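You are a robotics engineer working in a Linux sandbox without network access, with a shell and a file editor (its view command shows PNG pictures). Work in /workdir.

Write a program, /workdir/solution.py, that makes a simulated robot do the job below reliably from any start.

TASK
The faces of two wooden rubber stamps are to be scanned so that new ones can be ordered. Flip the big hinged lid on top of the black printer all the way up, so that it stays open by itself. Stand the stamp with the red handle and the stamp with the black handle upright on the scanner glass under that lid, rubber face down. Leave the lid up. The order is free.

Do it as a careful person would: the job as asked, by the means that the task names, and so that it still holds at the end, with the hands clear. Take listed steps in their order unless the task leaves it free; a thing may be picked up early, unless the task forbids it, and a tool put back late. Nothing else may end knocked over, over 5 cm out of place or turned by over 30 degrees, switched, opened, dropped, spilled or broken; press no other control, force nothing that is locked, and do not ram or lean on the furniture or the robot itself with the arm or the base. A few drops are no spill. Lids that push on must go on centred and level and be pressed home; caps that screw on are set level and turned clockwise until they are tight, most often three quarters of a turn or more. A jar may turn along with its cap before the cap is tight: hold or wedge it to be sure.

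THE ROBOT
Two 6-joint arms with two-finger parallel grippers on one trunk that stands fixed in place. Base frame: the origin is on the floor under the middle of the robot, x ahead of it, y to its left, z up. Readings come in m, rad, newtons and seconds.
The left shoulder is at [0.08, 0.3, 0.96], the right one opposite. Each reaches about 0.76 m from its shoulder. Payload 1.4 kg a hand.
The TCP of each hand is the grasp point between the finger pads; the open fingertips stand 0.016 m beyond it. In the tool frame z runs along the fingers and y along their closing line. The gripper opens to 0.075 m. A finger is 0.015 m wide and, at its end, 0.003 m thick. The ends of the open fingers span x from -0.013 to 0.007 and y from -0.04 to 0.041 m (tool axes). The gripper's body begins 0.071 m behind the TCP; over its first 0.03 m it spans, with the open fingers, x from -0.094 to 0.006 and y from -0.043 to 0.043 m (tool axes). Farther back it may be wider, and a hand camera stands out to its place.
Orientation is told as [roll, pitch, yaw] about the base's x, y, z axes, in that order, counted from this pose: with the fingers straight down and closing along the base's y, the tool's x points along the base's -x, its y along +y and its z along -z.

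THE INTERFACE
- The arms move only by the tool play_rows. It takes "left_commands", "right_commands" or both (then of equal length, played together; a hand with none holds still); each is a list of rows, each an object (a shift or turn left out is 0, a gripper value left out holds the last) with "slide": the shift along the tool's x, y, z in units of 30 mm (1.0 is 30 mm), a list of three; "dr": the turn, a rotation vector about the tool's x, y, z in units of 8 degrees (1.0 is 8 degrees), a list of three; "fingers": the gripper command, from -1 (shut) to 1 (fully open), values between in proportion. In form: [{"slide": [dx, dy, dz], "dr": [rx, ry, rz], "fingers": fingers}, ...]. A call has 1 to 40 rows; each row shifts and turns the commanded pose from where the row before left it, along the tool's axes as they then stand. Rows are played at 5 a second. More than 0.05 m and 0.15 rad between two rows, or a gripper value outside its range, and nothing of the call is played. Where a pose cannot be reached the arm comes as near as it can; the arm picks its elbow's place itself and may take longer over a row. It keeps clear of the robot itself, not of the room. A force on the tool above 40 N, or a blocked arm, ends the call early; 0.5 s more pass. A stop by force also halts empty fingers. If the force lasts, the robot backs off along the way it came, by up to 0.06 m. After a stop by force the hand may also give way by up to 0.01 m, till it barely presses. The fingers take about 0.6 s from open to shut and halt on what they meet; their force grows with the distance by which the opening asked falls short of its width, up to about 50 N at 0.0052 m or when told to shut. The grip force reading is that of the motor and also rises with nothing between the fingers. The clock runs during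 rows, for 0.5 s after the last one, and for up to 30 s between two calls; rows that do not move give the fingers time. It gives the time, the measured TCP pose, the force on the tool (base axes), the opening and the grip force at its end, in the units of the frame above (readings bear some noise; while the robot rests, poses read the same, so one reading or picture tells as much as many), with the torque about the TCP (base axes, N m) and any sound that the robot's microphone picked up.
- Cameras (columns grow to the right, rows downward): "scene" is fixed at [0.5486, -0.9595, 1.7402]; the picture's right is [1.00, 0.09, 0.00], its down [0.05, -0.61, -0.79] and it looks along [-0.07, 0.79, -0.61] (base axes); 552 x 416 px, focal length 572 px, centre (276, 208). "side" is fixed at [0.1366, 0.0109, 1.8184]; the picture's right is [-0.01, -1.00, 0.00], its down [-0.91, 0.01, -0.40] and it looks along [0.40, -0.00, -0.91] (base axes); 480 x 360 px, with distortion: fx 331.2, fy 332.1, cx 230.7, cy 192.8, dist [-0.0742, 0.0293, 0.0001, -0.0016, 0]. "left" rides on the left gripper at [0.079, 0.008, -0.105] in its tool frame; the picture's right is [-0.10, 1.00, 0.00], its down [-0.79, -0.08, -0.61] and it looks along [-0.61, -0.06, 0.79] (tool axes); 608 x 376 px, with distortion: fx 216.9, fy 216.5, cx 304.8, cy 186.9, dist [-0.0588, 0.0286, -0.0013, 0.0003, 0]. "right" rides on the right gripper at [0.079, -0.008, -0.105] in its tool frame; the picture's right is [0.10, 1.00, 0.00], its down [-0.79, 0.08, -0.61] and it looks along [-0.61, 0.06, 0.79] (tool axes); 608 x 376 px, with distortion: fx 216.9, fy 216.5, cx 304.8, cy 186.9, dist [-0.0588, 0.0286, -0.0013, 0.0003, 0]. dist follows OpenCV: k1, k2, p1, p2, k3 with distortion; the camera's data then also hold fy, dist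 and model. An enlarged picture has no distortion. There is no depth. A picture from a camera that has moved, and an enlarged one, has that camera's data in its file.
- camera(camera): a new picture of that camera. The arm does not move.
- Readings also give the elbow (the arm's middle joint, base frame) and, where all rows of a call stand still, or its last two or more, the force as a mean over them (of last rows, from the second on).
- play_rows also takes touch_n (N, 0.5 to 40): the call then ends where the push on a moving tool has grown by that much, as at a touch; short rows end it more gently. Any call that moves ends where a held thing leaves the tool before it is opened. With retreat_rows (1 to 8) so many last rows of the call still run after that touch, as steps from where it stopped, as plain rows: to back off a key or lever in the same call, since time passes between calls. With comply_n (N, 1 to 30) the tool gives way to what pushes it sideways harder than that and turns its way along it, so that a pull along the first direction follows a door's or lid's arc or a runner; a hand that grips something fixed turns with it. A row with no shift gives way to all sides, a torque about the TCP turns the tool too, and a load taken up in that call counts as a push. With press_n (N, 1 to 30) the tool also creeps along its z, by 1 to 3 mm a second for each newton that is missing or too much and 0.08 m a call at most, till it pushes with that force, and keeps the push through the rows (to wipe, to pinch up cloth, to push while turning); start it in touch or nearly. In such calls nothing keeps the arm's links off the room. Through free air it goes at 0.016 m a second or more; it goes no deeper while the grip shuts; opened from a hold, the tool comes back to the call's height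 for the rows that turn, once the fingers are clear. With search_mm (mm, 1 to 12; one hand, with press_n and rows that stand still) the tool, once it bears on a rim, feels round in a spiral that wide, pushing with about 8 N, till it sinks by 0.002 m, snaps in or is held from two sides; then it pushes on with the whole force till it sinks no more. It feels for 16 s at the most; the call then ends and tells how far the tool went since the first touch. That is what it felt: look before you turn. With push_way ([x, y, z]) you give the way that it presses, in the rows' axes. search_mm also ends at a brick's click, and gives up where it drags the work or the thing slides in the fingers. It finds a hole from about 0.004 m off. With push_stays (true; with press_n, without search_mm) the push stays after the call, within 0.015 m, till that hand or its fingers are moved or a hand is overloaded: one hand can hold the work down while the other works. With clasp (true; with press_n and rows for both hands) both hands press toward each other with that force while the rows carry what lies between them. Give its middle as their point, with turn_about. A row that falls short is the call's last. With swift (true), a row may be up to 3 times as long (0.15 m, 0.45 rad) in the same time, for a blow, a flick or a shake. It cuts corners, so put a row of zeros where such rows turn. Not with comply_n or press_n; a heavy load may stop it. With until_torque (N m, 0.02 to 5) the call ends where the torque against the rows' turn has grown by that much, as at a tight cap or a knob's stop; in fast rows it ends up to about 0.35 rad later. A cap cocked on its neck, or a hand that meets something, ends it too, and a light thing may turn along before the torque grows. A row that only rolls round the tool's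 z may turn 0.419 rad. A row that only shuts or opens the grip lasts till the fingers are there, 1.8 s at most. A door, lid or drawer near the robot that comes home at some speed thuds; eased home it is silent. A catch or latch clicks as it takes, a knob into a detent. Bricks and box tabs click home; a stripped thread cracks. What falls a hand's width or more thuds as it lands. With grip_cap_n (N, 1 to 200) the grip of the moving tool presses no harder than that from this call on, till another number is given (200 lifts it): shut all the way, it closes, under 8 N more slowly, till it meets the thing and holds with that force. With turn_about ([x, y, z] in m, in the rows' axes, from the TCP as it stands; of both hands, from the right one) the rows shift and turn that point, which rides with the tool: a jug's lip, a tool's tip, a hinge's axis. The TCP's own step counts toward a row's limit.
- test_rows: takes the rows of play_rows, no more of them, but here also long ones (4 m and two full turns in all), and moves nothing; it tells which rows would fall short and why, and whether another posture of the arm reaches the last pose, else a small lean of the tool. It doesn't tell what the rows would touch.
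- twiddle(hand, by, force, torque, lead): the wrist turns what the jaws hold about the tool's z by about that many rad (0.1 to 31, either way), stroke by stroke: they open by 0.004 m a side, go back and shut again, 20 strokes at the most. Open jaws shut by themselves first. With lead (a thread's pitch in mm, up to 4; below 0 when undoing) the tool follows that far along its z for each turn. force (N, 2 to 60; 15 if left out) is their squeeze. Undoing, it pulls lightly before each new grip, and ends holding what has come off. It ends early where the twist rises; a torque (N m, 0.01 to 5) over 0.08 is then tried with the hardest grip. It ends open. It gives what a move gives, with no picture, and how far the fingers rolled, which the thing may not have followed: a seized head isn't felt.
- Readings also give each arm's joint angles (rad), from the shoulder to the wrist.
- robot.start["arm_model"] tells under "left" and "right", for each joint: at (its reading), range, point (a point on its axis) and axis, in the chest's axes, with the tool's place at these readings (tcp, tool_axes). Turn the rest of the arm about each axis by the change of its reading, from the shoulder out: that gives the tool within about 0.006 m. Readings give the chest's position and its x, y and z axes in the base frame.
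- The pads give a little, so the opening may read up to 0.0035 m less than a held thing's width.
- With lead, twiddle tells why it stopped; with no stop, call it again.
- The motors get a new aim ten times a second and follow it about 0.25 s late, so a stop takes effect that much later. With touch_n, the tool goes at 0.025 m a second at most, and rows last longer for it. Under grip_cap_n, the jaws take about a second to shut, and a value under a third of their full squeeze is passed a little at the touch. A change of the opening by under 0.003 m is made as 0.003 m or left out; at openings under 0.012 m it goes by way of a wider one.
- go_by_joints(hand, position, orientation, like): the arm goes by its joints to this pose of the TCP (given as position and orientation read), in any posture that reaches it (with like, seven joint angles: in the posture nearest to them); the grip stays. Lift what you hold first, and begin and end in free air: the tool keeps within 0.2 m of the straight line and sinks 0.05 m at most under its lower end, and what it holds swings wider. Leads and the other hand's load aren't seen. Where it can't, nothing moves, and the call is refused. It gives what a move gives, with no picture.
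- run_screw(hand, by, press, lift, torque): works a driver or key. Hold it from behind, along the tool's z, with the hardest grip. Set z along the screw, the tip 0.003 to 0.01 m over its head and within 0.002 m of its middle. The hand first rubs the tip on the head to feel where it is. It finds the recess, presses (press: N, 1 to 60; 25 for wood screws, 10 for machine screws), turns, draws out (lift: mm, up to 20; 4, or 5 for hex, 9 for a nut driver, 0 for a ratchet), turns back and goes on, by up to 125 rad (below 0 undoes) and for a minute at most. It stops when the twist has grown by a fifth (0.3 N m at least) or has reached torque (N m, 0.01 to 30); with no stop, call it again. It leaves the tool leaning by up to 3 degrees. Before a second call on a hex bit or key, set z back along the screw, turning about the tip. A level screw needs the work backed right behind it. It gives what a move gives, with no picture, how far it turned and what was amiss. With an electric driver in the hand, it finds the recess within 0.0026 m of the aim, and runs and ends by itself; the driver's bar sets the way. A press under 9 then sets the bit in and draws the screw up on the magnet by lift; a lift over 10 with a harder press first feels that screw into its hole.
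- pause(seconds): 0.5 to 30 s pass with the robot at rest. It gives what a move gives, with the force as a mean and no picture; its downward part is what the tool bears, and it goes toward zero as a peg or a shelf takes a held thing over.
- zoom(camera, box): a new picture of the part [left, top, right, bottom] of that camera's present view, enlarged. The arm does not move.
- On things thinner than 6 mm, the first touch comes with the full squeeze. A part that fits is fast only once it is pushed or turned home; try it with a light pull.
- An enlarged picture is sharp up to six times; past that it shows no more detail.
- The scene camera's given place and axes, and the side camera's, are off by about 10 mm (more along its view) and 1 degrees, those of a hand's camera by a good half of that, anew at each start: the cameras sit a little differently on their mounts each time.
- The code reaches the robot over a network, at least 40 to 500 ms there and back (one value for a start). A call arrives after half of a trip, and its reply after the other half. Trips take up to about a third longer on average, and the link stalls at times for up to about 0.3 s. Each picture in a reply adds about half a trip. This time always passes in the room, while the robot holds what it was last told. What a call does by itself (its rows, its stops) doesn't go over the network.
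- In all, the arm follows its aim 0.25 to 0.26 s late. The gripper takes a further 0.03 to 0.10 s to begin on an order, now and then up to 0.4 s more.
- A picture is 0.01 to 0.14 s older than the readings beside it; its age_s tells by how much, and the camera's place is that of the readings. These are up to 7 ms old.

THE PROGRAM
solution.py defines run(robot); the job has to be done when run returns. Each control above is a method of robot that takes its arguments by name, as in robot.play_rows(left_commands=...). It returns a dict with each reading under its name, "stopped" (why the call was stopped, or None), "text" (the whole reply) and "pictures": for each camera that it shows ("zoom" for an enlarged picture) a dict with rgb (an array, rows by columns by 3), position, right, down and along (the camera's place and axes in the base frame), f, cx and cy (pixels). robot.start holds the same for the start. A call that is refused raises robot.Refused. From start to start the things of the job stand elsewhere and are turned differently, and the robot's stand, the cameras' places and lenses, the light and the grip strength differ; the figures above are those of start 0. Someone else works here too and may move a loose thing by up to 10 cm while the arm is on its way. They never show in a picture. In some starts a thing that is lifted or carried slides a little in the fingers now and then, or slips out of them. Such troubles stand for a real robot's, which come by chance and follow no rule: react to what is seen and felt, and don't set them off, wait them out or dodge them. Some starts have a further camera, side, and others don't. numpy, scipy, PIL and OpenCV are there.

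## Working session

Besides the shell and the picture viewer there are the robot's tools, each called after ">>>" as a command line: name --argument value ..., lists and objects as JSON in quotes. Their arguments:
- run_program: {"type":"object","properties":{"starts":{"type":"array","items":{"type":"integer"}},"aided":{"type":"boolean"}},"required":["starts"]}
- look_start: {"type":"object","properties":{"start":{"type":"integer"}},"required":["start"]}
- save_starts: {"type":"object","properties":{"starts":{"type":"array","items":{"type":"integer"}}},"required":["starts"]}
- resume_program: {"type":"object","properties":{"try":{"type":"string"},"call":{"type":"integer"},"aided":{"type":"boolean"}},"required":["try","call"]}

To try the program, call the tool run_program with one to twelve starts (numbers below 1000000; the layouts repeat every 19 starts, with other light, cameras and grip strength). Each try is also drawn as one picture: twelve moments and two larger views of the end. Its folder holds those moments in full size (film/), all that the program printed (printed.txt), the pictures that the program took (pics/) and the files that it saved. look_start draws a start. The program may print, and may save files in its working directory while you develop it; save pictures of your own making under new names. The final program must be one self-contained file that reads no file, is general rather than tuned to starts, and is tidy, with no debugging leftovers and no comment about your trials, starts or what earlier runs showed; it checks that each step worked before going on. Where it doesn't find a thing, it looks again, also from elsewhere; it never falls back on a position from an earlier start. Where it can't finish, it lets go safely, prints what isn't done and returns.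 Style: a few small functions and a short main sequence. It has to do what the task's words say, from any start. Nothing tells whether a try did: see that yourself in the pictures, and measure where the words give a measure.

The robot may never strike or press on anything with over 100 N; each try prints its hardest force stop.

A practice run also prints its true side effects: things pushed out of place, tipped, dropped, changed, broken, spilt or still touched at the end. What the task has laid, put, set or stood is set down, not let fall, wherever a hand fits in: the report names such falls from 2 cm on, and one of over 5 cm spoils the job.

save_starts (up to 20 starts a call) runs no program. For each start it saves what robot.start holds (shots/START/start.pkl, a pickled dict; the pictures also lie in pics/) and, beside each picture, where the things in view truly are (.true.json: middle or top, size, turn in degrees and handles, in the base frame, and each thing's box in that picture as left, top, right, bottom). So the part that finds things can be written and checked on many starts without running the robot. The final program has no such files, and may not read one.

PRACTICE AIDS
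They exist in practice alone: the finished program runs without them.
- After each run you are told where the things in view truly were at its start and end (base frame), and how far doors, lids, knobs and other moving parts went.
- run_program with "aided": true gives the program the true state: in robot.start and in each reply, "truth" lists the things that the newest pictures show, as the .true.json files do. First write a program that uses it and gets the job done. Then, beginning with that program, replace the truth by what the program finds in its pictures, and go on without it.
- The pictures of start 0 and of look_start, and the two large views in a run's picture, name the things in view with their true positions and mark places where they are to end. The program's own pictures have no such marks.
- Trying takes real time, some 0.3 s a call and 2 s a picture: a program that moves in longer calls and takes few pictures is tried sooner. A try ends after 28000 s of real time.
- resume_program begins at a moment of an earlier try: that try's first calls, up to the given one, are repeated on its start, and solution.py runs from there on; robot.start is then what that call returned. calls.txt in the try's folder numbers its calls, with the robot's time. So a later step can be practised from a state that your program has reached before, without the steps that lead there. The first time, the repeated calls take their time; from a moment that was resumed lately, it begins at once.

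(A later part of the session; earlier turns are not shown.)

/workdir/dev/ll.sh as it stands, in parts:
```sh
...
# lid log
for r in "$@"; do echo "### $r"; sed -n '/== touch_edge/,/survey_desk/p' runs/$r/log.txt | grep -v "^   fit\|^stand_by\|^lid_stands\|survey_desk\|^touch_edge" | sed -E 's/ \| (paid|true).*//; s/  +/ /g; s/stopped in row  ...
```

>>> run_program --starts '[75,2008,2500,2501,2502,2503]' --aided true

```text
start 75: the program ran to its end; ended at 250 s after 162 calls; force stops 0; side effects: none; picture: runs/042_start75/film.png
truly, at the start (base frame, m): scanner lid middle [0.714, -0.07, 0.855], turned to -0.0 degrees (shut 0.0, open 88.0); paid stamp middle [0.399, 0.13, 0.754], turned 163.0 degrees; scanner glass top [0.713, -0.07, 0.842], turned -90.0 degrees; true copy stamp middle [0.473, 0.164, 0.754], turned 128.0 degrees; printer power key middle [0.611, -0.254, 0.864], slid to -0.0 (shut 0.0, open 0.002); printer copy key middle [0.637, -0.254, 0.864], slid to -0.0 (shut 0.0, open 0.002); handwritten note middle [0.595, -0.404, 0.75], its own corners [[0.502, -0.452, 0.75], [0.676, -0.471, 0.75], [0.688, -0.356, 0.75], [0.514, -0.338, 0.75]], 100% lying open; printer test page key middle [0.663, -0.254, 0.864], slid to -0.0 (shut 0.0, open 0.002); paper slip middle [0.474, -0.095, 0.72], its own corners [[0.465, -0.145, 0.72], [0.524, -0.08, 0.72], [0.484, -0.044, 0.72], [0.425, -0.109, 0.72]], 100% lying open; printer output flap middle [0.585, -0.102, 0.787], turned to 0.0 degrees (shut 0.0, open 88.0); printer head cleaning key middle [0.689, -0.254, 0.864], slid to -0.0 (shut 0.0, open 0.002); usb lead middle [0.594, -0.543, 0.768]; power strip switch middle [0.717, -0.431, 0.783], turned to 12.0 degrees (shut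 -12.0, open 12.0); paper cassette middle [0.659, -0.102, 0.734], slid to 0.0 (shut 0.0, open 0.165); calculator zero key middle [0.511, -0.637, 0.781], slid to -0.0 (shut 0.0, open 0.002); wad of copy paper middle [0.673, -0.102, 0.733], turned -90.0 degrees
truly, at the end (base frame, m): scanner lid middle [0.835, -0.069, 0.987], turned to 88.0 degrees (shut 0.0, open 88.0); paid stamp middle [0.662, -0.042, 0.876], turned 124.0 degrees; scanner glass top [0.72, -0.071, 0.842], turned -89.0 degrees; true copy stamp middle [0.698, 0.017, 0.876], turned 122.0 degrees; printer power key middle [0.621, -0.257, 0.864], slid to -0.0 (shut 0.0, open 0.002); printer copy key middle [0.647, -0.256, 0.864], slid to -0.0 (shut 0.0, open 0.002); printer test page key middle [0.673, -0.256, 0.864], slid to -0.0 (shut 0.0, open 0.002); handwritten note middle [0.595, -0.404, 0.75], its own corners [[0.502, -0.452, 0.75], [0.676, -0.47, 0.75], [0.688, -0.356, 0.75], [0.514, -0.338, 0.75]], 100% lying open; printer head cleaning key middle [0.699, -0.255, 0.864], slid to -0.0 (shut 0.0, open 0.002); paper slip middle [0.474, -0.095, 0.72], its own corners [[0.465, -0.145, 0.72], [0.524, -0.08, 0.72], [0.484, -0.044, 0.72], [0.425, -0.109, 0.72]], 100% lying open; printer output flap middle [0.593, -0.105, 0.787], turned to 0.0 degrees (shut 0.0, open 88.0); usb lead middle [0.594, -0.543, 0.768]; calculator zero key middle [0.511, -0.637, 0.781], slid to -0.0 (shut 0.0, open 0.002); calculator point key middle [0.53, -0.64, 0.781], slid to -0.0 (shut 0.0, open 0.002); power strip switch middle [0.717, -0.426, 0.783], turned to 12.0 degrees (shut -12.0, open 12.0); calculator double zero key middle [0.507, -0.657, 0.781], slid to -0.0 (shut 0.0, open 0.002)
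truly, parts that move: scanner lid turns from 0 (shut) to 88 (open) degrees: -0 at the start, -0 to 88 on the way, 88 at the end; printer power key slides from 0 (shut) to 2 (open) mm: -0 at the start, -0 to -0 on the way, -0 at the end; printer copy key slides from 0 (shut) to 2 (open) mm: -0 at the start, -0 to -0 on the way, -0 at the end; printer test page key slides from 0 (shut) to 2 (open) mm: -0 at the start, -0 to -0 on the way, -0 at the end; printer output flap turns from 0 (shut) to 88 (open) degrees: 0 at the start, 0 to 0 on the way, 0 at the end; printer head cleaning key slides from 0 (shut) to 2 (open) mm: -0 at the start, -0 to -0 on the way, -0 at the end; power strip switch turns from -12 (shut) to 12 (open) degrees: 12 at the start, 12 to 12 on the way, 12 at the end; paper cassette slides from 0 (shut) to 165 (open) mm: 0 at the start, 0 to 0 on the way, 0 at the end

start 2008: the program ran to its end; ended at 394 s after 240 calls; force stops 0; side effects: none; picture: runs/042_start2008/film.png
truly, at the start (base frame, m): scanner lid middle [0.664, -0.12, 0.855], turned to -0.0 degrees (shut 0.0, open 88.0); paid stamp middle [0.402, 0.121, 0.754], turned -138.0 degrees; scanner glass top [0.663, -0.12, 0.842], turned -90.0 degrees; true copy stamp middle [0.499, 0.304, 0.754], turned -42.0 degrees; printer power key middle [0.561, -0.304, 0.864], slid to -0.0 (shut 0.0, open 0.002); printer copy key middle [0.587, -0.304, 0.864], slid to -0.0 (shut 0.0, open 0.002); printer output flap middle [0.535, -0.152, 0.787], turned to 0.0 degrees (shut 0.0, open 88.0); paper slip middle [0.424, -0.145, 0.72], its own corners [[0.415, -0.195, 0.72], [0.474, -0.13, 0.72], [0.434, -0.094, 0.72], [0.375, -0.159, 0.72]], 100% lying open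; handwritten note middle [0.545, -0.454, 0.75], its own corners [[0.452, -0.502, 0.75], [0.626, -0.521, 0.75], [0.638, -0.406, 0.75], [0.464, -0.388, 0.75]], 100% lying open; paper cassette middle [0.609, -0.152, 0.734], slid to 0.0 (shut 0.0, open 0.165); wad of copy paper middle [0.623, -0.152, 0.733], turned -90.0 degrees; power strip switch middle [0.667, -0.481, 0.783], turned to 12.0 degrees (shut -12.0, open 12.0); usb lead middle [0.544, -0.593, 0.768]; printer middle [0.681, -0.152, 0.794], turned -90.0 degrees; printer cord middle [0.73, -0.388, 0.763]; printer plug middle [0.711, -0.471, 0.784], turned 12.0 degrees
truly, at the end (base frame, m): scanner lid middle [0.788, -0.119, 0.987], turned to 88.0 degrees (shut 0.0, open 88.0); paid stamp middle [0.644, -0.051, 0.876], turned -138.0 degrees; scanner glass top [0.673, -0.12, 0.842], turned -90.0 degrees; true copy stamp middle [0.618, -0.098, 0.876], turned -77.0 degrees; printer power key middle [0.571, -0.304, 0.864], slid to -0.0 (shut 0.0, open 0.002); printer copy key middle [0.597, -0.304, 0.864], slid to -0.0 (shut 0.0, open 0.002); printer test page key middle [0.623, -0.304, 0.864], slid to -0.0 (shut 0.0, open 0.002); printer head cleaning key middle [0.649, -0.304, 0.864], slid to -0.0 (shut 0.0, open 0.002); printer output flap middle [0.545, -0.152, 0.787], turned to 0.0 degrees (shut 0.0, open 88.0); handwritten note middle [0.545, -0.454, 0.75], its own corners [[0.452, -0.502, 0.75], [0.626, -0.52, 0.75], [0.638, -0.406, 0.75], [0.464, -0.388, 0.75]], 100% lying open; paper slip middle [0.424, -0.145, 0.72], its own corners [[0.415, -0.195, 0.72], [0.474, -0.13, 0.72], [0.434, -0.094, 0.72], [0.375, -0.159, 0.72]], 100% lying open; usb lead middle [0.544, -0.593, 0.768]; power strip switch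 middle [0.667, -0.476, 0.783], turned to 12.0 degrees (shut -12.0, open 12.0); paper cassette middle [0.619, -0.152, 0.734], slid to 0.0 (shut 0.0, open 0.165); wad of copy paper middle [0.633, -0.152, 0.733], turned -90.0 degrees; printer plug middle [0.711, -0.468, 0.784], turned 10.0 degrees
truly, parts that move: scanner lid turns from 0 (shut) to 88 (open) degrees: -0 at the start, -0 to 88 on the way, 88 at the end; printer power key slides from 0 (shut) to 2 (open) mm: -0 at the start, -0 to -0 on the way, -0 at the end; printer copy key slides from 0 (shut) to 2 (open) mm: -0 at the start, -0 to -0 on the way, -0 at the end; printer output flap turns from 0 (shut) to 88 (open) degrees: 0 at the start, 0 to 0 on the way, 0 at the end; paper cassette slides from 0 (shut) to 165 (open) mm: 0 at the start, 0 to 0 on the way, 0 at the end; power strip switch turns from -12 (shut) to 12 (open) degrees: 12 at the start, 12 to 12 on the way, 12 at the end; printer test page key slides from 0 (shut) to 2 (open) mm: -0 at the start, -0 to -0 on the way, -0 at the end; printer head cleaning key slides from 0 (shut) to 2 (open) mm: -0 at the start, -0 to -0 on the way, -0 at the end
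Not done: not standing on the glass: the stamp with the red and the black handle

start 2500: the program ran to its end; ended at 257 s after 161 calls; force stops 0; side effects: printer lid was not taken as far as it goes; picture: runs/042_start2500/film.png
truly, at the start (base frame, m): scanner lid middle [0.664, -0.07, 0.855], turned to -0.0 degrees (shut 0.0, open 88.0); paid stamp middle [0.436, 0.152, 0.754], turned 44.0 degrees; scanner glass top [0.663, -0.07, 0.842], turned -90.0 degrees; true copy stamp middle [0.389, 0.297, 0.754], turned 48.0 degrees; printer power key middle [0.561, -0.254, 0.864], slid to -0.0 (shut 0.0, open 0.002); printer copy key middle [0.587, -0.254, 0.864], slid to -0.0 (shut 0.0, open 0.002); printer test page key middle [0.613, -0.254, 0.864], slid to -0.0 (shut 0.0, open 0.002); handwritten note middle [0.545, -0.404, 0.75], its own corners [[0.452, -0.452, 0.75], [0.626, -0.471, 0.75], [0.638, -0.356, 0.75], [0.464, -0.338, 0.75]], 100% lying open; printer head cleaning key middle [0.639, -0.254, 0.864], slid to -0.0 (shut 0.0, open 0.002); printer output flap middle [0.535, -0.102, 0.787], turned to 0.0 degrees (shut 0.0, open 88.0); paper slip middle [0.424, -0.095, 0.72], its own corners [[0.415, -0.145, 0.72], [0.474, -0.08, 0.72], [0.434, -0.044, 0.72], [0.375, -0.109, 0.72]], 100% lying open; usb lead middle [0.544, -0.543, 0.768]; power strip switch middle [0.667, -0.431, 0.783], turned to 12.0 degrees (shut -12.0, open 12.0); paper cassette middle [0.609, -0.102, 0.734], slid to 0.0 (shut 0.0, open 0.165); wad of copy paper middle [0.623, -0.102, 0.733], turned -90.0 degrees; printer plug middle [0.711, -0.421, 0.784], turned 12.0 degrees
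truly, at the end (base frame, m): scanner lid middle [0.665, -0.07, 0.855], turned to -0.0 degrees (shut 0.0, open 88.0); paid stamp middle [0.436, 0.152, 0.754], turned 44.0 degrees; scanner glass top [0.664, -0.07, 0.842], turned -90.0 degrees; true copy stamp middle [0.389, 0.297, 0.754], turned 48.0 degrees; printer power key middle [0.562, -0.254, 0.864], slid to -0.0 (shut 0.0, open 0.002); printer copy key middle [0.588, -0.254, 0.864], slid to -0.0 (shut 0.0, open 0.002); printer test page key middle [0.614, -0.254, 0.864], slid to -0.0 (shut 0.0, open 0.002); printer head cleaning key middle [0.64, -0.254, 0.864], slid to -0.0 (shut 0.0, open 0.002); handwritten note middle [0.545, -0.404, 0.75], its own corners [[0.452, -0.452, 0.75], [0.626, -0.471, 0.75], [0.638, -0.356, 0.75], [0.464, -0.338, 0.75]], 100% lying open; printer output flap middle [0.536, -0.102, 0.787], turned to 0.0 degrees (shut 0.0, open 88.0); usb lead middle [0.544, -0.543, 0.768]; paper slip middle [0.424, -0.095, 0.72], its own corners [[0.415, -0.145, 0.72], [0.474, -0.08, 0.72], [0.434, -0.044, 0.72], [0.375, -0.109, 0.72]], 100% lying open; power strip switch middle [0.667, -0.431, 0.783], turned to 12.0 degrees (shut -12.0, open 12.0); calculator zero key middle [0.461, -0.637, 0.781], slid to -0.0 (shut 0.0, open 0.002); calculator point key middle [0.48, -0.64, 0.781], slid to -0.0 (shut 0.0, open 0.002); calculator all clear key middle [0.499, -0.644, 0.781], slid to -0.0 (shut 0.0, open 0.002)
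truly, parts that move: scanner lid turns from 0 (shut) to 88 (open) degrees: -0 at the start, -0 to 0.1 on the way, -0 at the end; printer power key slides from 0 (shut) to 2 (open) mm: -0 at the start, -0 to -0 on the way, -0 at the end; printer copy key slides from 0 (shut) to 2 (open) mm: -0 at the start, -0 to -0 on the way, -0 at the end; printer test page key slides from 0 (shut) to 2 (open) mm: -0 at the start, -0 to -0 on the way, -0 at the end; printer head cleaning key slides from 0 (shut) to 2 (open) mm: -0 at the start, -0 to -0 on the way, -0 at the end; printer output flap turns from 0 (shut) to 88 (open) degrees: 0 at the start, 0 to 0 on the way, 0 at the end; power strip switch turns from -12 (shut) to 12 (open) degrees: 12 at the start, 12 to 12 on the way, 12 at the end; paper cassette slides from 0 (shut) to 165 (open) mm: 0 at the start, 0 to 0 on the way, 0 at the end
Not done: the lid is not up, and no stamp is on the glass

start 2501: the program ran to its end; ended at 188 s after 135 calls; force stops 0; side effects: none; picture: runs/042_start2501/film.png
truly, at the start (base frame, m): scanner lid middle [0.614, -0.07, 0.855], turned to -0.0 degrees (shut 0.0, open 88.0); paid stamp middle [0.348, 0.164, 0.754], turned -153.0 degrees; scanner glass top [0.613, -0.07, 0.842], turned -90.0 degrees; true copy stamp middle [0.504, 0.362, 0.754], turned -147.0 degrees; printer power key middle [0.511, -0.254, 0.864], slid to -0.0 (shut 0.0, open 0.002); printer copy key middle [0.537, -0.254, 0.864], slid to -0.0 (shut 0.0, open 0.002); printer test page key middle [0.563, -0.254, 0.864], slid to -0.0 (shut 0.0, open 0.002); handwritten note middle [0.495, -0.404, 0.75], its own corners [[0.402, -0.452, 0.75], [0.576, -0.471, 0.75], [0.588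, -0.356, 0.75], [0.414, -0.338, 0.75]], 100% lying open; printer head cleaning key middle [0.589, -0.254, 0.864], slid to -0.0 (shut 0.0, open 0.002); printer output flap middle [0.485, -0.102, 0.787], turned to 0.0 degrees (shut 0.0, open 88.0); paper slip middle [0.374, -0.095, 0.72], its own corners [[0.365, -0.145, 0.72], [0.424, -0.08, 0.72], [0.384, -0.044, 0.72], [0.325, -0.109, 0.72]], 100% lying open; power strip switch middle [0.617, -0.431, 0.783], turned to 12.0 degrees (shut -12.0, open 12.0); usb lead middle [0.494, -0.543, 0.768]; paper cassette middle [0.559, -0.102, 0.734], slid to 0.0 (shut 0.0, open 0.165); printer plug middle [0.661, -0.421, 0.784], turned 12.0 degrees; wad of copy paper middle [0.573, -0.102, 0.733], turned -90.0 degrees
truly, at the end (base frame, m): scanner lid middle [0.729, -0.069, 0.987], turned to 88.0 degrees (shut 0.0, open 88.0); paid stamp middle [0.617, 0.004, 0.876], turned 168.0 degrees; scanner glass top [0.614, -0.07, 0.842], turned -90.0 degrees; true copy stamp middle [0.582, -0.047, 0.876], turned 171.0 degrees; printer power key middle [0.512, -0.254, 0.864], slid to -0.0 (shut 0.0, open 0.002); printer copy key middle [0.538, -0.254, 0.864], slid to -0.0 (shut 0.0, open 0.002); printer test page key middle [0.564, -0.254, 0.864], slid to -0.0 (shut 0.0, open 0.002); printer head cleaning key middle [0.59, -0.254, 0.864], slid to -0.0 (shut 0.0, open 0.002); handwritten note middle [0.495, -0.404, 0.75], its own corners [[0.402, -0.452, 0.75], [0.576, -0.471, 0.75], [0.588, -0.356, 0.75], [0.414, -0.338, 0.75]], 100% lying open; printer output flap middle [0.486, -0.102, 0.787], turned to 0.0 degrees (shut 0.0, open 88.0); usb lead middle [0.494, -0.543, 0.768]; power strip switch middle [0.617, -0.431, 0.783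], turned to 12.0 degrees (shut -12.0, open 12.0); paper slip middle [0.374, -0.095, 0.72], its own corners [[0.365, -0.145, 0.72], [0.424, -0.08, 0.72], [0.384, -0.044, 0.72], [0.325, -0.109, 0.72]], 100% lying open; printer plug middle [0.661, -0.421, 0.784], turned 12.0 degrees; power strip middle [0.661, -0.421, 0.765], turned 12.0 degrees; calculator zero key middle [0.411, -0.637, 0.781], slid to -0.0 (shut 0.0, open 0.002)
truly, parts that move: scanner lid turns from 0 (shut) to 88 (open) degrees: -0 at the start, -0 to 88 on the way, 88 at the end; printer power key slides from 0 (shut) to 2 (open) mm: -0 at the start, -0 to -0 on the way, -0 at the end; printer copy key slides from 0 (shut) to 2 (open) mm: -0 at the start, -0 to -0 on the way, -0 at the end; printer test page key slides from 0 (shut) to 2 (open) mm: -0 at the start, -0 to -0 on the way, -0 at the end; printer head cleaning key slides from 0 (shut) to 2 (open) mm: -0 at the start, -0 to -0 on the way, -0 at the end; printer output flap turns from 0 (shut) to 88 (open) degrees: 0 at the start, 0 to 0 on the way, 0 at the end; power strip switch turns from -12 (shut) to 12 (open) degrees: 12 at the start, 12 to 12 on the way, 12 at the end; paper cassette slides from 0 (shut) to 165 (open) mm: 0 at the start, 0 to 0 on the way, 0 at the end

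start 2502: the program ran to its end; ended at 198 s after 148 calls; force stops 0; side effects: none; picture: runs/042_start2502/film.png
truly, at the start (base frame, m): scanner lid middle [0.664, -0.12, 0.855], turned to -0.0 degrees (shut 0.0, open 88.0); paid stamp middle [0.402, 0.121, 0.754], turned -138.0 degrees; scanner glass top [0.663, -0.12, 0.842], turned -90.0 degrees; true copy stamp middle [0.499, 0.304, 0.754], turned -42.0 degrees; printer power key middle [0.561, -0.304, 0.864], slid to -0.0 (shut 0.0, open 0.002); printer copy key middle [0.587, -0.304, 0.864], slid to -0.0 (shut 0.0, open 0.002); printer test page key middle [0.613, -0.304, 0.864], slid to -0.0 (shut 0.0, open 0.002); printer output flap middle [0.535, -0.152, 0.787], turned to 0.0 degrees (shut 0.0, open 88.0); paper slip middle [0.424, -0.145, 0.72], its own corners [[0.415, -0.195, 0.72], [0.474, -0.13, 0.72], [0.434, -0.094, 0.72], [0.375, -0.159, 0.72]], 100% lying open; printer head cleaning key middle [0.639, -0.304, 0.864], slid to -0.0 (shut 0.0, open 0.002); handwritten note middle [0.545, -0.454, 0.75], its own corners [[0.452, -0.502, 0.75], [0.626, -0.521, 0.75], [0.638, -0.406, 0.75], [0.464, -0.388, 0.75]], 100% lying open; paper cassette middle [0.609, -0.152, 0.734], slid to 0.0 (shut 0.0, open 0.165); wad of copy paper middle [0.623, -0.152, 0.733], turned -90.0 degrees; power strip switch middle [0.667, -0.481, 0.783], turned to 12.0 degrees (shut -12.0, open 12.0); usb lead middle [0.544, -0.593, 0.768]; printer middle [0.681, -0.152, 0.794], turned -90.0 degrees
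truly, at the end (base frame, m): scanner lid middle [0.788, -0.119, 0.987], turned to 88.0 degrees (shut 0.0, open 88.0); paid stamp middle [0.653, -0.046, 0.876], turned -138.0 degrees; scanner glass top [0.673, -0.12, 0.842], turned -90.0 degrees; true copy stamp middle [0.615, -0.103, 0.876], turned -82.0 degrees; printer power key middle [0.571, -0.304, 0.864], slid to -0.0 (shut 0.0, open 0.002); printer copy key middle [0.597, -0.304, 0.864], slid to -0.0 (shut 0.0, open 0.002); printer test page key middle [0.623, -0.304, 0.864], slid to -0.0 (shut 0.0, open 0.002); printer head cleaning key middle [0.649, -0.304, 0.864], slid to -0.0 (shut 0.0, open 0.002); printer output flap middle [0.545, -0.152, 0.787], turned to 0.0 degrees (shut 0.0, open 88.0); handwritten note middle [0.545, -0.454, 0.75], its own corners [[0.452, -0.502, 0.75], [0.626, -0.52, 0.75], [0.638, -0.406, 0.75], [0.464, -0.388, 0.75]], 100% lying open; paper slip middle [0.424, -0.145, 0.72], its own corners [[0.415, -0.195, 0.72], [0.474, -0.13, 0.72], [0.434, -0.094, 0.72], [0.375, -0.159, 0.72]], 100% lying open; usb lead middle [0.544, -0.593, 0.768]; power strip switch middle [0.667, -0.476, 0.783], turned to 12.0 degrees (shut -12.0, open 12.0); paper cassette middle [0.619, -0.152, 0.734], slid to 0.0 (shut 0.0, open 0.165); wad of copy paper middle [0.633, -0.152, 0.733], turned -90.0 degrees; printer plug middle [0.711, -0.468, 0.784], turned 10.0 degrees
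truly, parts that move: scanner lid turns from 0 (shut) to 88 (open) degrees: -0 at the start, -0 to 88 on the way, 88 at the end; printer power key slides from 0 (shut) to 2 (open) mm: -0 at the start, -0 to -0 on the way, -0 at the end; printer copy key slides from 0 (shut) to 2 (open) mm: -0 at the start, -0 to -0 on the way, -0 at the end; printer test page key slides from 0 (shut) to 2 (open) mm: -0 at the start, -0 to -0 on the way, -0 at the end; printer output flap turns from 0 (shut) to 88 (open) degrees: 0 at the start, 0 to 0 on the way, 0 at the end; printer head cleaning key slides from 0 (shut) to 2 (open) mm: -0 at the start, -0 to -0 on the way, -0 at the end; paper cassette slides from 0 (shut) to 165 (open) mm: 0 at the start, 0 to 0 on the way, 0 at the end; power strip switch turns from -12 (shut) to 12 (open) degrees: 12 at the start, 12 to 12 on the way, 12 at the end

start 2503: the program ran to its end; ended at 173 s after 135 calls; force stops 0; side effects: none; picture: runs/042_start2503/film.png
truly, at the start (base frame, m): scanner lid middle [0.614, -0.02, 0.855], turned to -0.0 degrees (shut 0.0, open 88.0); paid stamp middle [0.391, 0.247, 0.754], turned 147.0 degrees; scanner glass top [0.613, -0.02, 0.842], turned -90.0 degrees; true copy stamp middle [0.472, 0.342, 0.754], turned -40.0 degrees; printer power key middle [0.511, -0.204, 0.864], slid to -0.0 (shut 0.0, open 0.002); printer copy key middle [0.537, -0.204, 0.864], slid to -0.0 (shut 0.0, open 0.002); handwritten note middle [0.495, -0.354, 0.75], its own corners [[0.402, -0.402, 0.75], [0.576, -0.421, 0.75], [0.588, -0.306, 0.75], [0.414, -0.288, 0.75]], 100% lying open; printer test page key middle [0.563, -0.204, 0.864], slid to -0.0 (shut 0.0, open 0.002);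 printer head cleaning key middle [0.589, -0.204, 0.864], slid to -0.0 (shut 0.0, open 0.002); usb lead middle [0.494, -0.493, 0.768]; power strip switch middle [0.617, -0.381, 0.783], turned to 12.0 degrees (shut -12.0, open 12.0); printer output flap middle [0.485, -0.052, 0.787], turned to 0.0 degrees (shut 0.0, open 88.0); printer plug middle [0.661, -0.371, 0.784], turned 12.0 degrees; power strip middle [0.661, -0.371, 0.765], turned 12.0 degrees; paper slip middle [0.374, -0.045, 0.72], its own corners [[0.365, -0.095, 0.72], [0.424, -0.03, 0.72], [0.384, 0.006, 0.72], [0.325, -0.059, 0.72]], 100% lying open; calculator zero key middle [0.411, -0.587, 0.781], slid to -0.0 (shut 0.0, open 0.002)
truly, at the end (base frame, m): scanner lid middle [0.729, -0.02, 0.987], turned to 88.0 degrees (shut 0.0, open 88.0); paid stamp middle [0.613, 0.048, 0.876], turned 110.0 degrees; scanner glass top [0.615, -0.02, 0.842], turned -90.0 degrees; true copy stamp middle [0.569, -0.013, 0.876], turned -73.0 degrees; printer power key middle [0.512, -0.204, 0.864], slid to -0.0 (shut 0.0, open 0.002); printer copy key middle [0.538, -0.204, 0.864], slid to -0.0 (shut 0.0, open 0.002); printer test page key middle [0.564, -0.204, 0.864], slid to -0.0 (shut 0.0, open 0.002); handwritten note middle [0.495, -0.354, 0.75], its own corners [[0.402, -0.402, 0.75], [0.576, -0.421, 0.75], [0.588, -0.306, 0.75], [0.414, -0.288, 0.75]], 100% lying open; printer head cleaning key middle [0.59, -0.204, 0.864], slid to -0.0 (shut 0.0, open 0.002); usb lead middle [0.494, -0.493, 0.768]; power strip switch middle [0.617, -0.381, 0.783], turned to 12.0 degrees (shut -12.0, open 12.0); calculator zero key middle [0.411, -0.587, 0.781], slid to -0.0 (shut 0.0, open 0.002); calculator point key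 middle [0.43, -0.59, 0.781], slid to -0.0 (shut 0.0, open 0.002); printer plug middle [0.661, -0.371, 0.784], turned 12.0 degrees; calculator all clear key middle [0.449, -0.594, 0.781], slid to -0.0 (shut 0.0, open 0.002); printer output flap middle [0.487, -0.052, 0.787], turned to 0.0 degrees (shut 0.0, open 88.0)
truly, parts that move: scanner lid turns from 0 (shut) to 88 (open) degrees: -0 at the start, -0 to 88 on the way, 88 at the end; printer power key slides from 0 (shut) to 2 (open) mm: -0 at the start, -0 to -0 on the way, -0 at the end; printer copy key slides from 0 (shut) to 2 (open) mm: -0 at the start, -0 to -0 on the way, -0 at the end; printer test page key slides from 0 (shut) to 2 (open) mm: -0 at the start, -0 to -0 on the way, -0 at the end; printer head cleaning key slides from 0 (shut) to 2 (open) mm: -0 at the start, -0 to -0 on the way, -0 at the end; power strip switch turns from -12 (shut) to 12 (open) degrees: 12 at the start, 12 to 12 on the way, 12 at the end; printer output flap turns from 0 (shut) to 88 (open) degrees: 0 at the start, 0 to 0 on the way, 0 at the end; calculator zero key slides from 0 (shut) to 2 (open) mm: -0 at the start, -0 to -0 on the way, -0 at the end
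```

```bash
cd /workdir; sed -n '/== printer_frame/,$p' runs/042_start2500/log.txt | sed -E 's/ \| (paid|true).*//; s/  +/ /g; s/stopped in row ([0-9]+) \(right hand\): /STOP\1 /; s/ w 0\.0[0-9]*//; s/piv \[([0-9.]+),[^]]*\]/\1/' | cut -c1-150 | head -75
```

```text
== printer_frame (array([ 0.5465, -0.0749, 0.864 ]), np.float64(4.6))
run:744 t12 [0.363 0.2983 0.9999] e [ 3. -1.7 -0. ] [ 0. -0. 0.] F [ 0. 1. -0.] el103 lid -0.0 0.789
open_lid:591 t15 [ 0.4204 -0.1997 0.9695] e [ 0.4 0.3 -0.5] [0. 1. 0.] F [4. 1. 1.] el127 lid -0.0 0.789
touch_top:505 t16 [ 0.0319 -0.0676 0.0458] e [-2.6 -2.6 0.8] [ 0. 1. -0.] F [-6. -4. 1.] el98 lid -0.0 0.789
touch_top:506 t20 [ 0.0426 -0.0639 -0.007 ] e [ 5.1 1.6 27.6] [ 1. -4. -1.] F [-3. -0. 5.] el101 lid -0.0 0.789
touch_top:508 t22 [ 0.0325 -0.0671 0.0133] e [-2. -1.2 -9.6] [-1. 1. -0.] F [-0. 0. -3.] el100 lid -0.0 0.789
== touch_top -0.007007879151153975
touch_edge:514 t24 [-0.0549 -0.0665 0.013 ] e [ 0.8 -0.6 -4.8] [-1. 1. 0.] F [ 3. 3. -2.] el121 lid -0.0 0.789
touch_edge:515 t25 [-0.0468 -0.064 -0.0169] e [-1. 1.4 4.1] [ 0. -0. 0.] F [-2. 0. 2.] el121 lid -0.0 0.789
touch_edge:517 t26 [-0.0387 -0.0662 -0.0185] e [-2.7 -1. 2.6] [ 0. -0. -0.] F [-3. -2. 2.] el120 lid -0.0 0.789
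touch_edge:517 t28 [-0.0345 -0.0662 -0.0182] e [-2.7 -1. 2.7] [ 0. -0. -0.] F [-5. -3. 2.] el119 lid -0.0 0.789
touch_edge:517 t29 [-0.03 -0.0653 -0.0175] e [-2.4 -0.1 3.4] [ 0. -1. -0.] F [-2. -1. 1.] el118 lid -0.0 0.789
touch_edge:517 t30 [-0.0257 -0.0652 -0.0187] e [-2.1 0. 2.2] [ 0. -1. -0.] F [-3. -3. 2.] el117 lid -0.0 0.789
touch_edge:517 t31 [-0.0213 -0.0649 -0.0177] e [-1.8 0.3 3.2] [ 0. -1. -0.] F [-4. -2. 2.] el116 lid -0.0 0.789
touch_edge:517 t32 [-0.0174 -0.0651 -0.0172] e [-1.8 0.1 3.7] [ 0. -1. -0.] F [-5. -2. 2.] el115 lid -0.0 0.789
touch_edge:517 t33 [-0.0137 -0.0653 -0.0175] e [-2.1 -0.1 3.4] [ 0. -1. -0.] F [-6. -3. 3.] el114 lid -0.0 0.789
touch_edge:517 t34 [-0.0097 -0.0646 -0.0176] e [-2.1 0.6 3.3] [ 0. -1. -0.] F [-4. -3. 2.] el113 lid -0.0 0.789
touch_edge:517 t35 [-0.0061 -0.0646 -0.0171] e [-2.5 0.5 3.8] [ 0. -1. -0.] F [-5. -4. 3.] el112 lid -0.0 0.789
touch_edge:517 t36 [-0.0064 -0.0654 -0.0204] e [-6.2 -0.3 0.6] [-0. 0. -0.] F [-6. -2. 2.] el111 lid -0.0 0.789
== touch_edge -0.006354974242995413
prise_lid:525 t39 [-0.003 -0.0638 -0.0302] e [-4. 2.7 31.6] [-2. -4. -2.] F [-13. -0. 11.] el111 lid -0.0 0.789
prise_lid:528 t42 [-0.0029 -0.0635 -0.0288] e [-16.5 -8.1 -11.8] [-5. 3. -2.] F [-9. -0. -0.] el111 lid 0.0 0.789
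prise_lid:533 t44 [-0.0002 -0.062 -0.029 ] e [-17.5 -9.4 -36.8] [-6. 8. -2.] F [-8. 0. 1.] el118 lid 0.1 0.789
prise_lid:533 t46 [-0.0014 -0.0622 -0.0322] e [-26. -1.1 -67.4] [-7. 13. 1.] F [-7. 2. -5.] el131 lid -0.0 0.79
prise_lid:533 t47 [-0.0016 -0.0622 -0.0321] e [-22.2 -1.3 -56.4] [-6. 11. 1.] F [-7. 3. -3.] el131 lid -0.0 0.79
prise_lid:533 t50 [-0.0009 -0.0625 -0.0243] e [-20.8 -10.6 -29.5] [-5. 6. -2.] F [-14. -4. 1.] el118 lid -0.0 0.79
prise_lid:533 t52 [-0.0012 -0.0618 -0.0292] e [-24.6 -0.7 -68.9] [-7. 13. 1.] F [-5. 3. -9.] el131 lid 0.0 0.79
prise_lid:533 t53 [-0.0012 -0.0621 -0.028 ] e [-24.4 -2.1 -69.1] [-7. 14. 1.] F [-9. 1. -7.] el131 lid 0.0 0.79
prise_lid:533 t55 [-0.0007 -0.0621 -0.0203] e [-20.9 -10.3 -29.5] [-5. 6. -3.] F [-16. -4. 2.] el118 lid -0.0 0.79
prise_lid:533 t57 [-0.0012 -0.0612 -0.0253] e [-24.8 0.2 -68.8] [-7. 13. 1.] F [-7. 2. -7.] el131 lid 0.0 0.79
prise_lid:533 t58 [-0.0013 -0.0616 -0.0235] e [-26.5 -2.2 -82.3] [-8. 16. 1.] F [-7. 2. -6.] el131 lid 0.0 0.79
prise_lid:533 t61 [-0.0005 -0.0618 -0.0148] e [-20.6 -9.8 -28.4] [-5. 6. -2.] F [-19. -5. 3.] el118 lid 0.0 0.79
prise_lid:533 t63 [-0.0013 -0.0612 -0.0195] e [-24.8 0.2 -68.4] [-7. 12. 1.] F [-2. 3. -9.] el131 lid 0.0 0.79
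prise_lid:533 t65 [-0.0009 -0.0615 -0.0188] e [-27.1 -2.2 -97.3] [-10. 18. 1.] F [-9. 0. -5.] el131 lid 0.0 0.79
prise_lid:533 t67 [ 0.0237 -0.0535 0.0203] e [-0.1 -2.5 0.5] [-0. 0. -0.] F [-4. -3. 2.] el116 lid -0.0 0.79
== prise_lid True
raise_lid:578 t68 [ 0.0384 -0.0491 0.0509] e [-0.2 -1.9 -7.9] [-0. 0. -0.] F [ 1. 0. -2.] el109 lid -0.0 0.79
raise_lid:579 t70 [ 0.0549 -0.0611 0.1023] e [ -1.5 0.9 -11.2] [-0. 1. -0.] F [-1. -0. -4.] el105 lid -0.0 0.79
swing_lid:558 t71 [ 0.0557 -0.0628 0.092 ] e [-2.4 0.1 1.6] [ 0. -0. -0.] F [-6. -2. -0.] el104 lid -0.0 0.79
raise_lid:581 t73 [-0.028 -0.063 0.0908] e [ 3.3 0. -1.3] [-0. -0. 0.] F [ 3. 0. -4.] el122 lid -0.0 0.79
raise_lid:583 t75 [-0.0309 -0.083 0.0226] e [-0.3 2.4 3.5] [ 0. -1. -0.] F [-1. -0. 4.] el128 lid -0.0 0.79
raise_lid:584 t77 [ 0.0479 -0.0834 0.0209] e [-1.6 1.9 3.8] [ 1. -1. -0.] F [-6. -2. 3.] el108 lid -0.0 0.79
swing_lid:558 t78 [ 0.0805 -0.0822 0.0679] e [ -3.5 1.2 -10.8] [-0. 1. -0.] F [-0. 0. -2.] el100 lid -0.0 0.79
swing_lid:558 t80 [ 0.1042 -0.0827 0.1048] e [-0.2 2. -8.9] [-0. 1. -0.] F [ 5. 4. -1.] el103 lid -0.0 0.79
swing_lid:558 t82 [ 0.1289 -0.0837 0.1298] e [-3.5 1.6 -9.3] [-0. 1. -0.] F [-2. -2. -1.] el102 lid -0.0 0.79
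swing_lid:558 t83 [ 0.1583 -0.0848 0.1595] e [-2.3 1.4 1.4] [-0. 0. -0.] F [-5. -1. 4.] el94 lid -0.0 0.79
swing_lid:558 t84 [ 0.179 -0.0863 0.1689] e [-3. 0.4 4.1] [-0. -0. -0.] F [-10. -1. 2.] el87 lid -0.0 0.79
ease_home:568 t90 [ 0.2023 -0.085 0.176 ] e [-3.4 1. 6.8] [ 0. -1. -0.] F [-8. -1. 1.] el78 lid -0.0 0.79
ease_home:568 t91 [ 0.2041 -0.0848 0.1765] e [-3.6 1.1 7.3] [ 0. -1. -0.] F [-8. -1. 0.] el77 lid -0.0 0.79
ease_home:568 t92 [ 0.2059 -0.0852 0.1761] e [-3.7 0.8 6.9] [ 0. -1. -0.] F [-6. -1. 1.] el77 lid -0.0 0.79
ease_home:568 t93 [ 0.2083 -0.0847 0.1752] e [-3.4 1.3 6.1] [-0. -1. -0.] F [-6. -1. 1.] el76 lid -0.0 0.79
ease_home:568 t94 [ 0.2098 -0.0846 0.1747] e [-3.9 1.4 5.5] [ 0. -1. -0.] F [-2. 0. -0.] el75 lid -0.0 0.79
ease_home:568 t95 [ 0.2115 -0.0849 0.1747] e [-4.2 1. 5.5] [ 0. -1. -0.] F [-9. -1. 1.] el74 lid -0.0 0.79
ease_home:568 t96 [ 0.2128 -0.0851 0.1752] e [-4.9 0.8 6. ] [ 0. -1. -0.] F [-10. -3. 2.] el74 lid -0.0 0.79
ease_home:568 t98 [ 0.2157 -0.0849 0.1741] e [-4. 1.1 5. ] [-0. -1. -0.] F [-8. -1. 0.] el72 lid -0.0 0.79
ease_home:568 t99 [ 0.2181 -0.0847 0.1743] e [-3.5 1.3 5.2] [-0. -1. -0.] F [-11. -3. 3.] el71 lid -0.0 0.79
ease_home:568 t100 [ 0.2202 -0.0845 0.1748] e [-3.5 1.6 5.6] [ 0. -1. -0.] F [-12. -2. 3.] el70 lid -0.0 0.79
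ease_home:568 t101 [ 0.2218 -0.0851 0.175 ] e [-3.8 0.9 5.8] [ 0. -1. -0.] F [-5. -1. 1.] el70 lid -0.0 0.79
ease_home:568 t102 [ 0.223 -0.0849 0.1749] e [-4.6 1. 5.7] [ 0. -1. -0.] F [-2. 0. 0.] el69 lid -0.0 0.79
ease_home:568 t103 [ 0.2249 -0.0846 0.1742] e [-4.8 1.3 5.1] [-0. -1. -0.] F [-12. -4. 2.] el68 lid -0.0 0.79
ease_home:568 t104 [ 0.2273 -0.0841 0.1749] e [-4.4 1.8 5.7] [ 0. -1. -0.] F [-12. -2. 2.] el67 lid -0.0 0.79
ease_home:568 t106 [ 0.2294 -0.0844 0.1753] e [-4.3 1.6 6.1] [ 0. -1. -0.] F [-6. -0. 0.] el66 lid -0.0 0.79
ease_home:568 t107 [ 0.2309 -0.084 0.1761] e [-4.8 1.9 6.9] [ 0. -1. -0.] F [-10. -2. 1.] el65 lid -0.0 0.79
ease_home:568 t108 [ 0.2328 -0.084 0.1757] e [-4.9 1.9 6.5] [ 0. -1. -0.] F [-6. -1. 2.] el64 lid -0.0 0.79
ease_home:568 t109 [ 0.2348 -0.0839 0.1747] e [-5. 2. 5.6] [-0. -1. -0.] F [-7. -2. 2.] el63 lid -0.0 0.79
ease_home:568 t110 [ 0.2368 -0.0844 0.1752] e [-4.9 1.5 6. ] [ 0. -1. -0.] F [-7. -1. 1.] el62 lid -0.0 0.79
ease_home:568 t111 [ 0.2391 -0.0845 0.1744] e [-4.5 1.4 5.2] [-0. -1. -0.] F [-3. 1. 0.] el61 lid -0.0 0.79
ease_home:568 t112 [ 0.2404 -0.0849 0.174 ] e [-5.2 1. 4.9] [-0. -1. -0.] F [-11. -2. 1.] el60 lid -0.0 0.79
ease_home:568 t113 [ 0.2422 -0.0846 0.1742] e [-5.4 1.2 5.1] [-0. -1. -0.] F [-8. -1. 2.] el59 lid -0.0 0.79
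ease_home:568 t114 [ 0.2455 -0.0842 0.1743] e [-4.2 1.8 5.1] [-0. -1. -0.] F [-7. -0. 1.] el57 lid -0.0 0.79
ease_home:568 t115 [ 0.2468 -0.0844 0.1742] e [-4.9 1.5 5. ] [-0. -1. -0.] F [-8. -1. 1.] el57 lid -0.0 0.79
ease_home:568 t117 [ 0.2486 -0.0842 0.1744] e [-5.2 1.6 5.2] [ 0. -1. -0.] F [-7. -1. 1.] el56 lid -0.0 0.79
== raise_lid False
open_lid:600 t119 [ 0.1883 -0.0843 0.1617] e [ -0.2 -0.1 -12.4] [-0. 1. 0.] F [10. 2. -4.] el84 lid -0.0 0.79
open_lid:602 t121 [-0.0622 -0.0672 0.1021] e [ -1.5 -1.5 -10.8] [-1. 1. 0.] F [-2. -2. -2.] el114 lid -0.0 0.79
```

```bash
cd /workdir && grep "^==" runs/042_start2008/log.txt | sed -n '/lid_stands/,$p' | sed -E 's/array\(//g; s/np.float64//g; s/  +/ /g' | cut -c1-150 | head -90
```

```text
== lid_stands True
== lid_stands True
== measure_stamp ([0.96], ('red', [0.4168, 0.1111, 0.7573]), [-0.03, 0.08, 1. ])))
== measure_stamp ([0.89], ('black', [0.4977, 0.293 , 0.7443]), [-0.01, 0.09, 1. ])))
== measure_stamp ([0.38, 0.36], None)
== measure_stamp ([0.33, 0.32], None)
== survey_desk {'black': [0.4977, 0.293 , 0.7315]), 'red': [0.4168, 0.1111, 0.7315])}
== plan_spot ([ 0.6135, -0.1016, 0.842 ]), 60)
== plan_grasp ('black', (-0.0), 0)
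== plan_spot ([ 0.6135, -0.1016, 0.842 ]), 60)
== plan_grasp ('red', (-0.0), 0)
== measure_stamp ([0.81], ('black', [0.5021, 0.2977, 0.7408]), [-0.01, 0.09, 1. ])))
== plan_grasp ('black', (-0.0001), 0)
== approach True
== follow ([0.98], 'black', 'shift', [-2.1, 2.7, -0.6]), 'knob-pads in tool', [23.9, 4.1, 28.7]))
== follow ([1.0], 'black', 'shift', [-0.9, 3. , -0.9]), 'knob-pads in tool', [-5.3, 2.5, 2.4]))
== follow ([0.99], 'black', 'shift', [ 0.1, 0.4, -0.1]), 'knob-pads in tool', [-1. , 0.4, -1.5]))
== close_in True
== follow ([0.95], 'black', 'shift', [ 0.6, -0.1, 0.5]), 'knob-pads in tool', [-0.8, 1.2, -2.6]))
== carry True
== measure_stamp ([0.93, 0.45], ('black', [ 0.6145, -0.108 , 0.8712]), [0. , 0.12, 0.99])))
== survey_glass {'black': [ 0.6145, -0.108 , 0.8535])}
== measure_stamp ([0.99], ('red', [0.4174, 0.1116, 0.7578]), [-0.03, 0.08, 1. ])))
== measure_stamp ([0.32, 0.32], None)
== measure_stamp ([0.25, 0.24], None)
== survey_desk {'red': [0.4174, 0.1116, 0.7315])}
== plan_spot ([ 0.6507, -0.0417, 0.842 ]), 60)
== plan_grasp ('red', (-0.0), 0)
== measure_stamp ([0.96], ('red', [0.3982, 0.1064, 0.7424]), [0. , 0.1 , 0.99])))
== plan_grasp ('red', (-0.0), 0)
== approach True
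== follow ([0.92], 'red', 'shift', [-3.8, 6.2, -1.3]), 'knob-pads in tool', [24.8, 3.1, 27.1]))
== follow ([0.94], 'red', 'shift', [ 1.6, 3.5, -1.1]), 'knob-pads in tool', [-3.5, 4.7, 2.3]))
== follow ([0.87], 'red', 'shift', [0. , 0.4, 0.2]), 'knob-pads in tool', [-2.2, -0.8, -1. ]))
== close_in True
== follow ([0.42],)
== carry True
== measure_stamp ([], None)
== measure_stamp ([0.52, 0.49], None)
== measure_stamp ([], None)
== survey_glass {}
== measure_stamp ([0.38, 0.37], None)
== measure_stamp ([0.23, 0.21], None)
== measure_stamp ([], None)
== measure_stamp ([], None)
== measure_stamp ([], None)
== measure_stamp ([], None)
== survey_desk {}
== plan_spot ([ 0.6114, -0.0988, 0.842 ]), 62)
== plan_grasp ('black', (-0.0012), 12)
== plan_spot ([ 0.6507, -0.0417, 0.842 ]), 60)
== plan_grasp ('red', (-0.0025), -24)
== measure_stamp ([0.44, 0.44], None)
== approach False
== measure_stamp ([0.46, 0.38], None)
== measure_stamp ([0.55, 0.48], None)
== measure_stamp ([0.54, 0.54], None)
== measure_stamp ([0.39], None)
== survey_glass {}
== measure_stamp ([], None)
== measure_stamp ([0.29, 0.22], None)
== measure_stamp ([], None)
== measure_stamp ([], None)
== measure_stamp ([], None)
== measure_stamp ([], None)
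== survey_desk {}
== plan_spot ([ 0.6135, -0.1016, 0.842 ]), 60)
== plan_grasp ('red', (-0.0025), -24)
== measure_stamp ([0.43, 0.42], None)
== approach False
== measure_stamp ([0.42, 0.42], None)
== measure_stamp ([0.49, 0.49], None)
== measure_stamp ([0.52, 0.52], None)
== measure_stamp ([], None)
== survey_glass {}
== measure_stamp ([0.3, 0.23], None)
== measure_stamp ([], None)
== measure_stamp ([], None)
== measure_stamp ([], None)
== measure_stamp ([], None)
== survey_desk {}
```

```bash
cd /workdir && sed -n '/== raise_lid/,$p' runs/042_start2500/log.txt | sed -E 's/ \| (paid|true).*//; s/  +/ /g; s/stopped in row ([0-9]+) \(right hand\): /STOP\1 /; s/ w 0\.0[0-9]*//; s/piv \[([0-9.]+),[^]]*\]/\1/; s/\] \[[-0-9. ]*\] F/] F/' | grep -v "^ease_home\|^swing\|^raise_lid\|^open_lid" | awk '/^touch_edge/{l1=$0; next} {if(l1!=""){print l1; l1=""} print}' | cut -c1-130 | head -60; ls runs/042_start2008/pics | wc -l; ls runs/042_start2008/pics | sed -n '1,200p' | grep png | tr '\n' ' '
```

```text
== raise_lid False
touch_edge:517 t136 [-0.0066 -0.0786 -0.0235] e [-6.7 1.5 -2.5] F [-5. -2. 0.] el114 lid -0.0 0.79
== touch_edge -0.006604620186260607
prise_lid:525 t139 [-0.0036 -0.0773 -0.031 ] e [-4.8 4.1 30.8] F [-13. -0. 12.] el114 lid 0.0 0.79
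prise_lid:528 t142 [-0.0036 -0.0767 -0.0292] e [-17.2 -8.8 -12.3] F [-6. 0. -2.] el114 lid 0.0 0.79
prise_lid:533 t144 [-0.0009 -0.0751 -0.0292] e [-18.1 -8.7 -37.8] F [-4. 1. -2.] el120 lid 0.1 0.79
prise_lid:533 t146 [-0.0022 -0.0753 -0.0321] e [-26.5 0.4 -68.4] F [-7. 3. -4.] el133 lid -0.0 0.79
prise_lid:533 t147 [-0.0025 -0.0753 -0.0319] e [-22.6 0.3 -57.3] F [-5. 2. -5.] el133 lid -0.0 0.79
prise_lid:533 t149 [-0.0019 -0.0757 -0.023 ] e [-21.3 -9.7 -29.6] F [-14. -4. 4.] el120 lid -0.0 0.79
prise_lid:533 t152 [-0.0022 -0.075 -0.027 ] e [-25.1 0.8 -69.1] F [-3. 2. -7.] el133 lid 0.0 0.79
prise_lid:533 t152 [-0.0022 -0.0752 -0.0268] e [-24.8 -0.2 -71.2] F [-4. 1. -7.] el133 lid 0.0 0.79
prise_lid:533 t155 [-0.0019 -0.0757 -0.0162] e [-21.5 -9.8 -27.8] F [-14. -5. 3.] el121 lid -0.0 0.79
prise_lid:533 t157 [-0.0022 -0.075 -0.02 ] e [-24.6 0.9 -69. ] F [-4. 2. -4.] el133 lid 0.0 0.79
prise_lid:533 t159 [-0.0016 -0.0748 -0.0167] e [-26.1 -0.4 -82.5] F [-7. 1. -5.] el133 lid 0.0 0.79
prise_lid:533 t161 [ 0.0209 -0.0651 0.022 ] e [-2.5 -0.3 -1. ] F [-1. -2. 2.] el119 lid -0.0 0.79
== prise_lid True
== raise_lid False
touch_edge:517 t219 [-0.0447 -0.0503 -0.0228] e [-8.6 -0.5 -1.7] F [-4. -2. 2.] el119 lid -0.0 0.79
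== touch_edge -0.04472416609768034
prise_lid:525 t222 [-0.044 -0.049 -0.0605] e [-4.6 1. 1.4] F [-0. 1. 2.] el119 lid -0.0 0.79
== prise_lid False
touch_edge:517 t231 [-0.0432 -0.0904 -0.0228] e [-7.3 -0.6 -1.8] F [-4. -3. 3.] el125 lid -0.0 0.79
== touch_edge -0.04320100037119707
prise_lid:525 t234 [-0.0423 -0.0891 -0.0613] e [-4.3 1. 0.7] F [-0. 1. 2.] el125 lid -0.0 0.79
== prise_lid False
touch_edge:517 t243 [-0.0434 -0.0392 -0.0222] e [-7.5 0.6 -1.1] F [-3. -2. 2.] el116 lid -0.0 0.79
== touch_edge -0.04338122261527315
prise_lid:525 t246 [-0.0423 -0.0389 -0.0608] e [-4.1 1.1 1.1] F [0. 1. 2.] el117 lid -0.0 0.79
== prise_lid False
lid_stands:496 t254 [0.4197 0.2799 1.0489] e [-0.3 -0.1 -1.1] F [3. 1. 2.] el123 lid -0.0 0.79
== lid_stands False
run:749 t256 [0.3785 0.2979 1.0195] e [-1.5 -2.1 -0.5] F [-1. -1. -2.] el106 lid -0.0 0.79
194
000_left.png 000_right.png 000_scene.png 000_side.png 002_left.png 005_left.png 007_left.png 008_zoom.png 095_left.png 099_left.png 101_left.png 102_zoom.png 103_zoom.png 104_zoom.png 105_zoom.png 108_left.png 109_zoom.png 113_left.png 114_zoom.png 117_left.png 118_zoom.png 122_left.png 123_zoom.png 131_left.png 132_zoom.png 144_left.png 145_zoom.png 147_left.png 148_zoom.png 149_zoom.png 150_zoom.png 153_left.png 154_zoom.png 157_left.png 158_zoom.png 162_left.png 163_zoom.png 166_left.png 167_zoom.png 175_left.png 176_zoom.png 185_left.png 186_zoom.png 189_left.png 190_zoom.png 192_left.png 193_zoom.png 195_left.png 196_zoom.png 197_zoom.png 200_left.png 202_left.png 204_left.png 205_zoom.png 206_zoom.png 207_zoom.png 208_zoom.png 210_left.png 213_left.png 214_zoom.png 219_left.png 220_zoom.png 222_left.png 223_zoom.png 225_zoom.png 227_left.png 228_zoom.png 230_left.png 231_zoom.png 232_zoom.png 234_left.png 237_left.png 239_left.png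 240_zoom.png 241_zoom.png 242_zoom.png 243_zoom.png 245_left.png 247_left.png 248_zoom.png 254_left.png 255_zoom.png 257_left.png 258_zoom.png 259_zoom.png 261_left.png 262_zoom.png 265_left.png 266_zoom.png 268_left.png 270_left.png 272_left.png 273_zoom.png 274_zoom.png 275_zoom.png 276_zoom.png 278_left.png 
```

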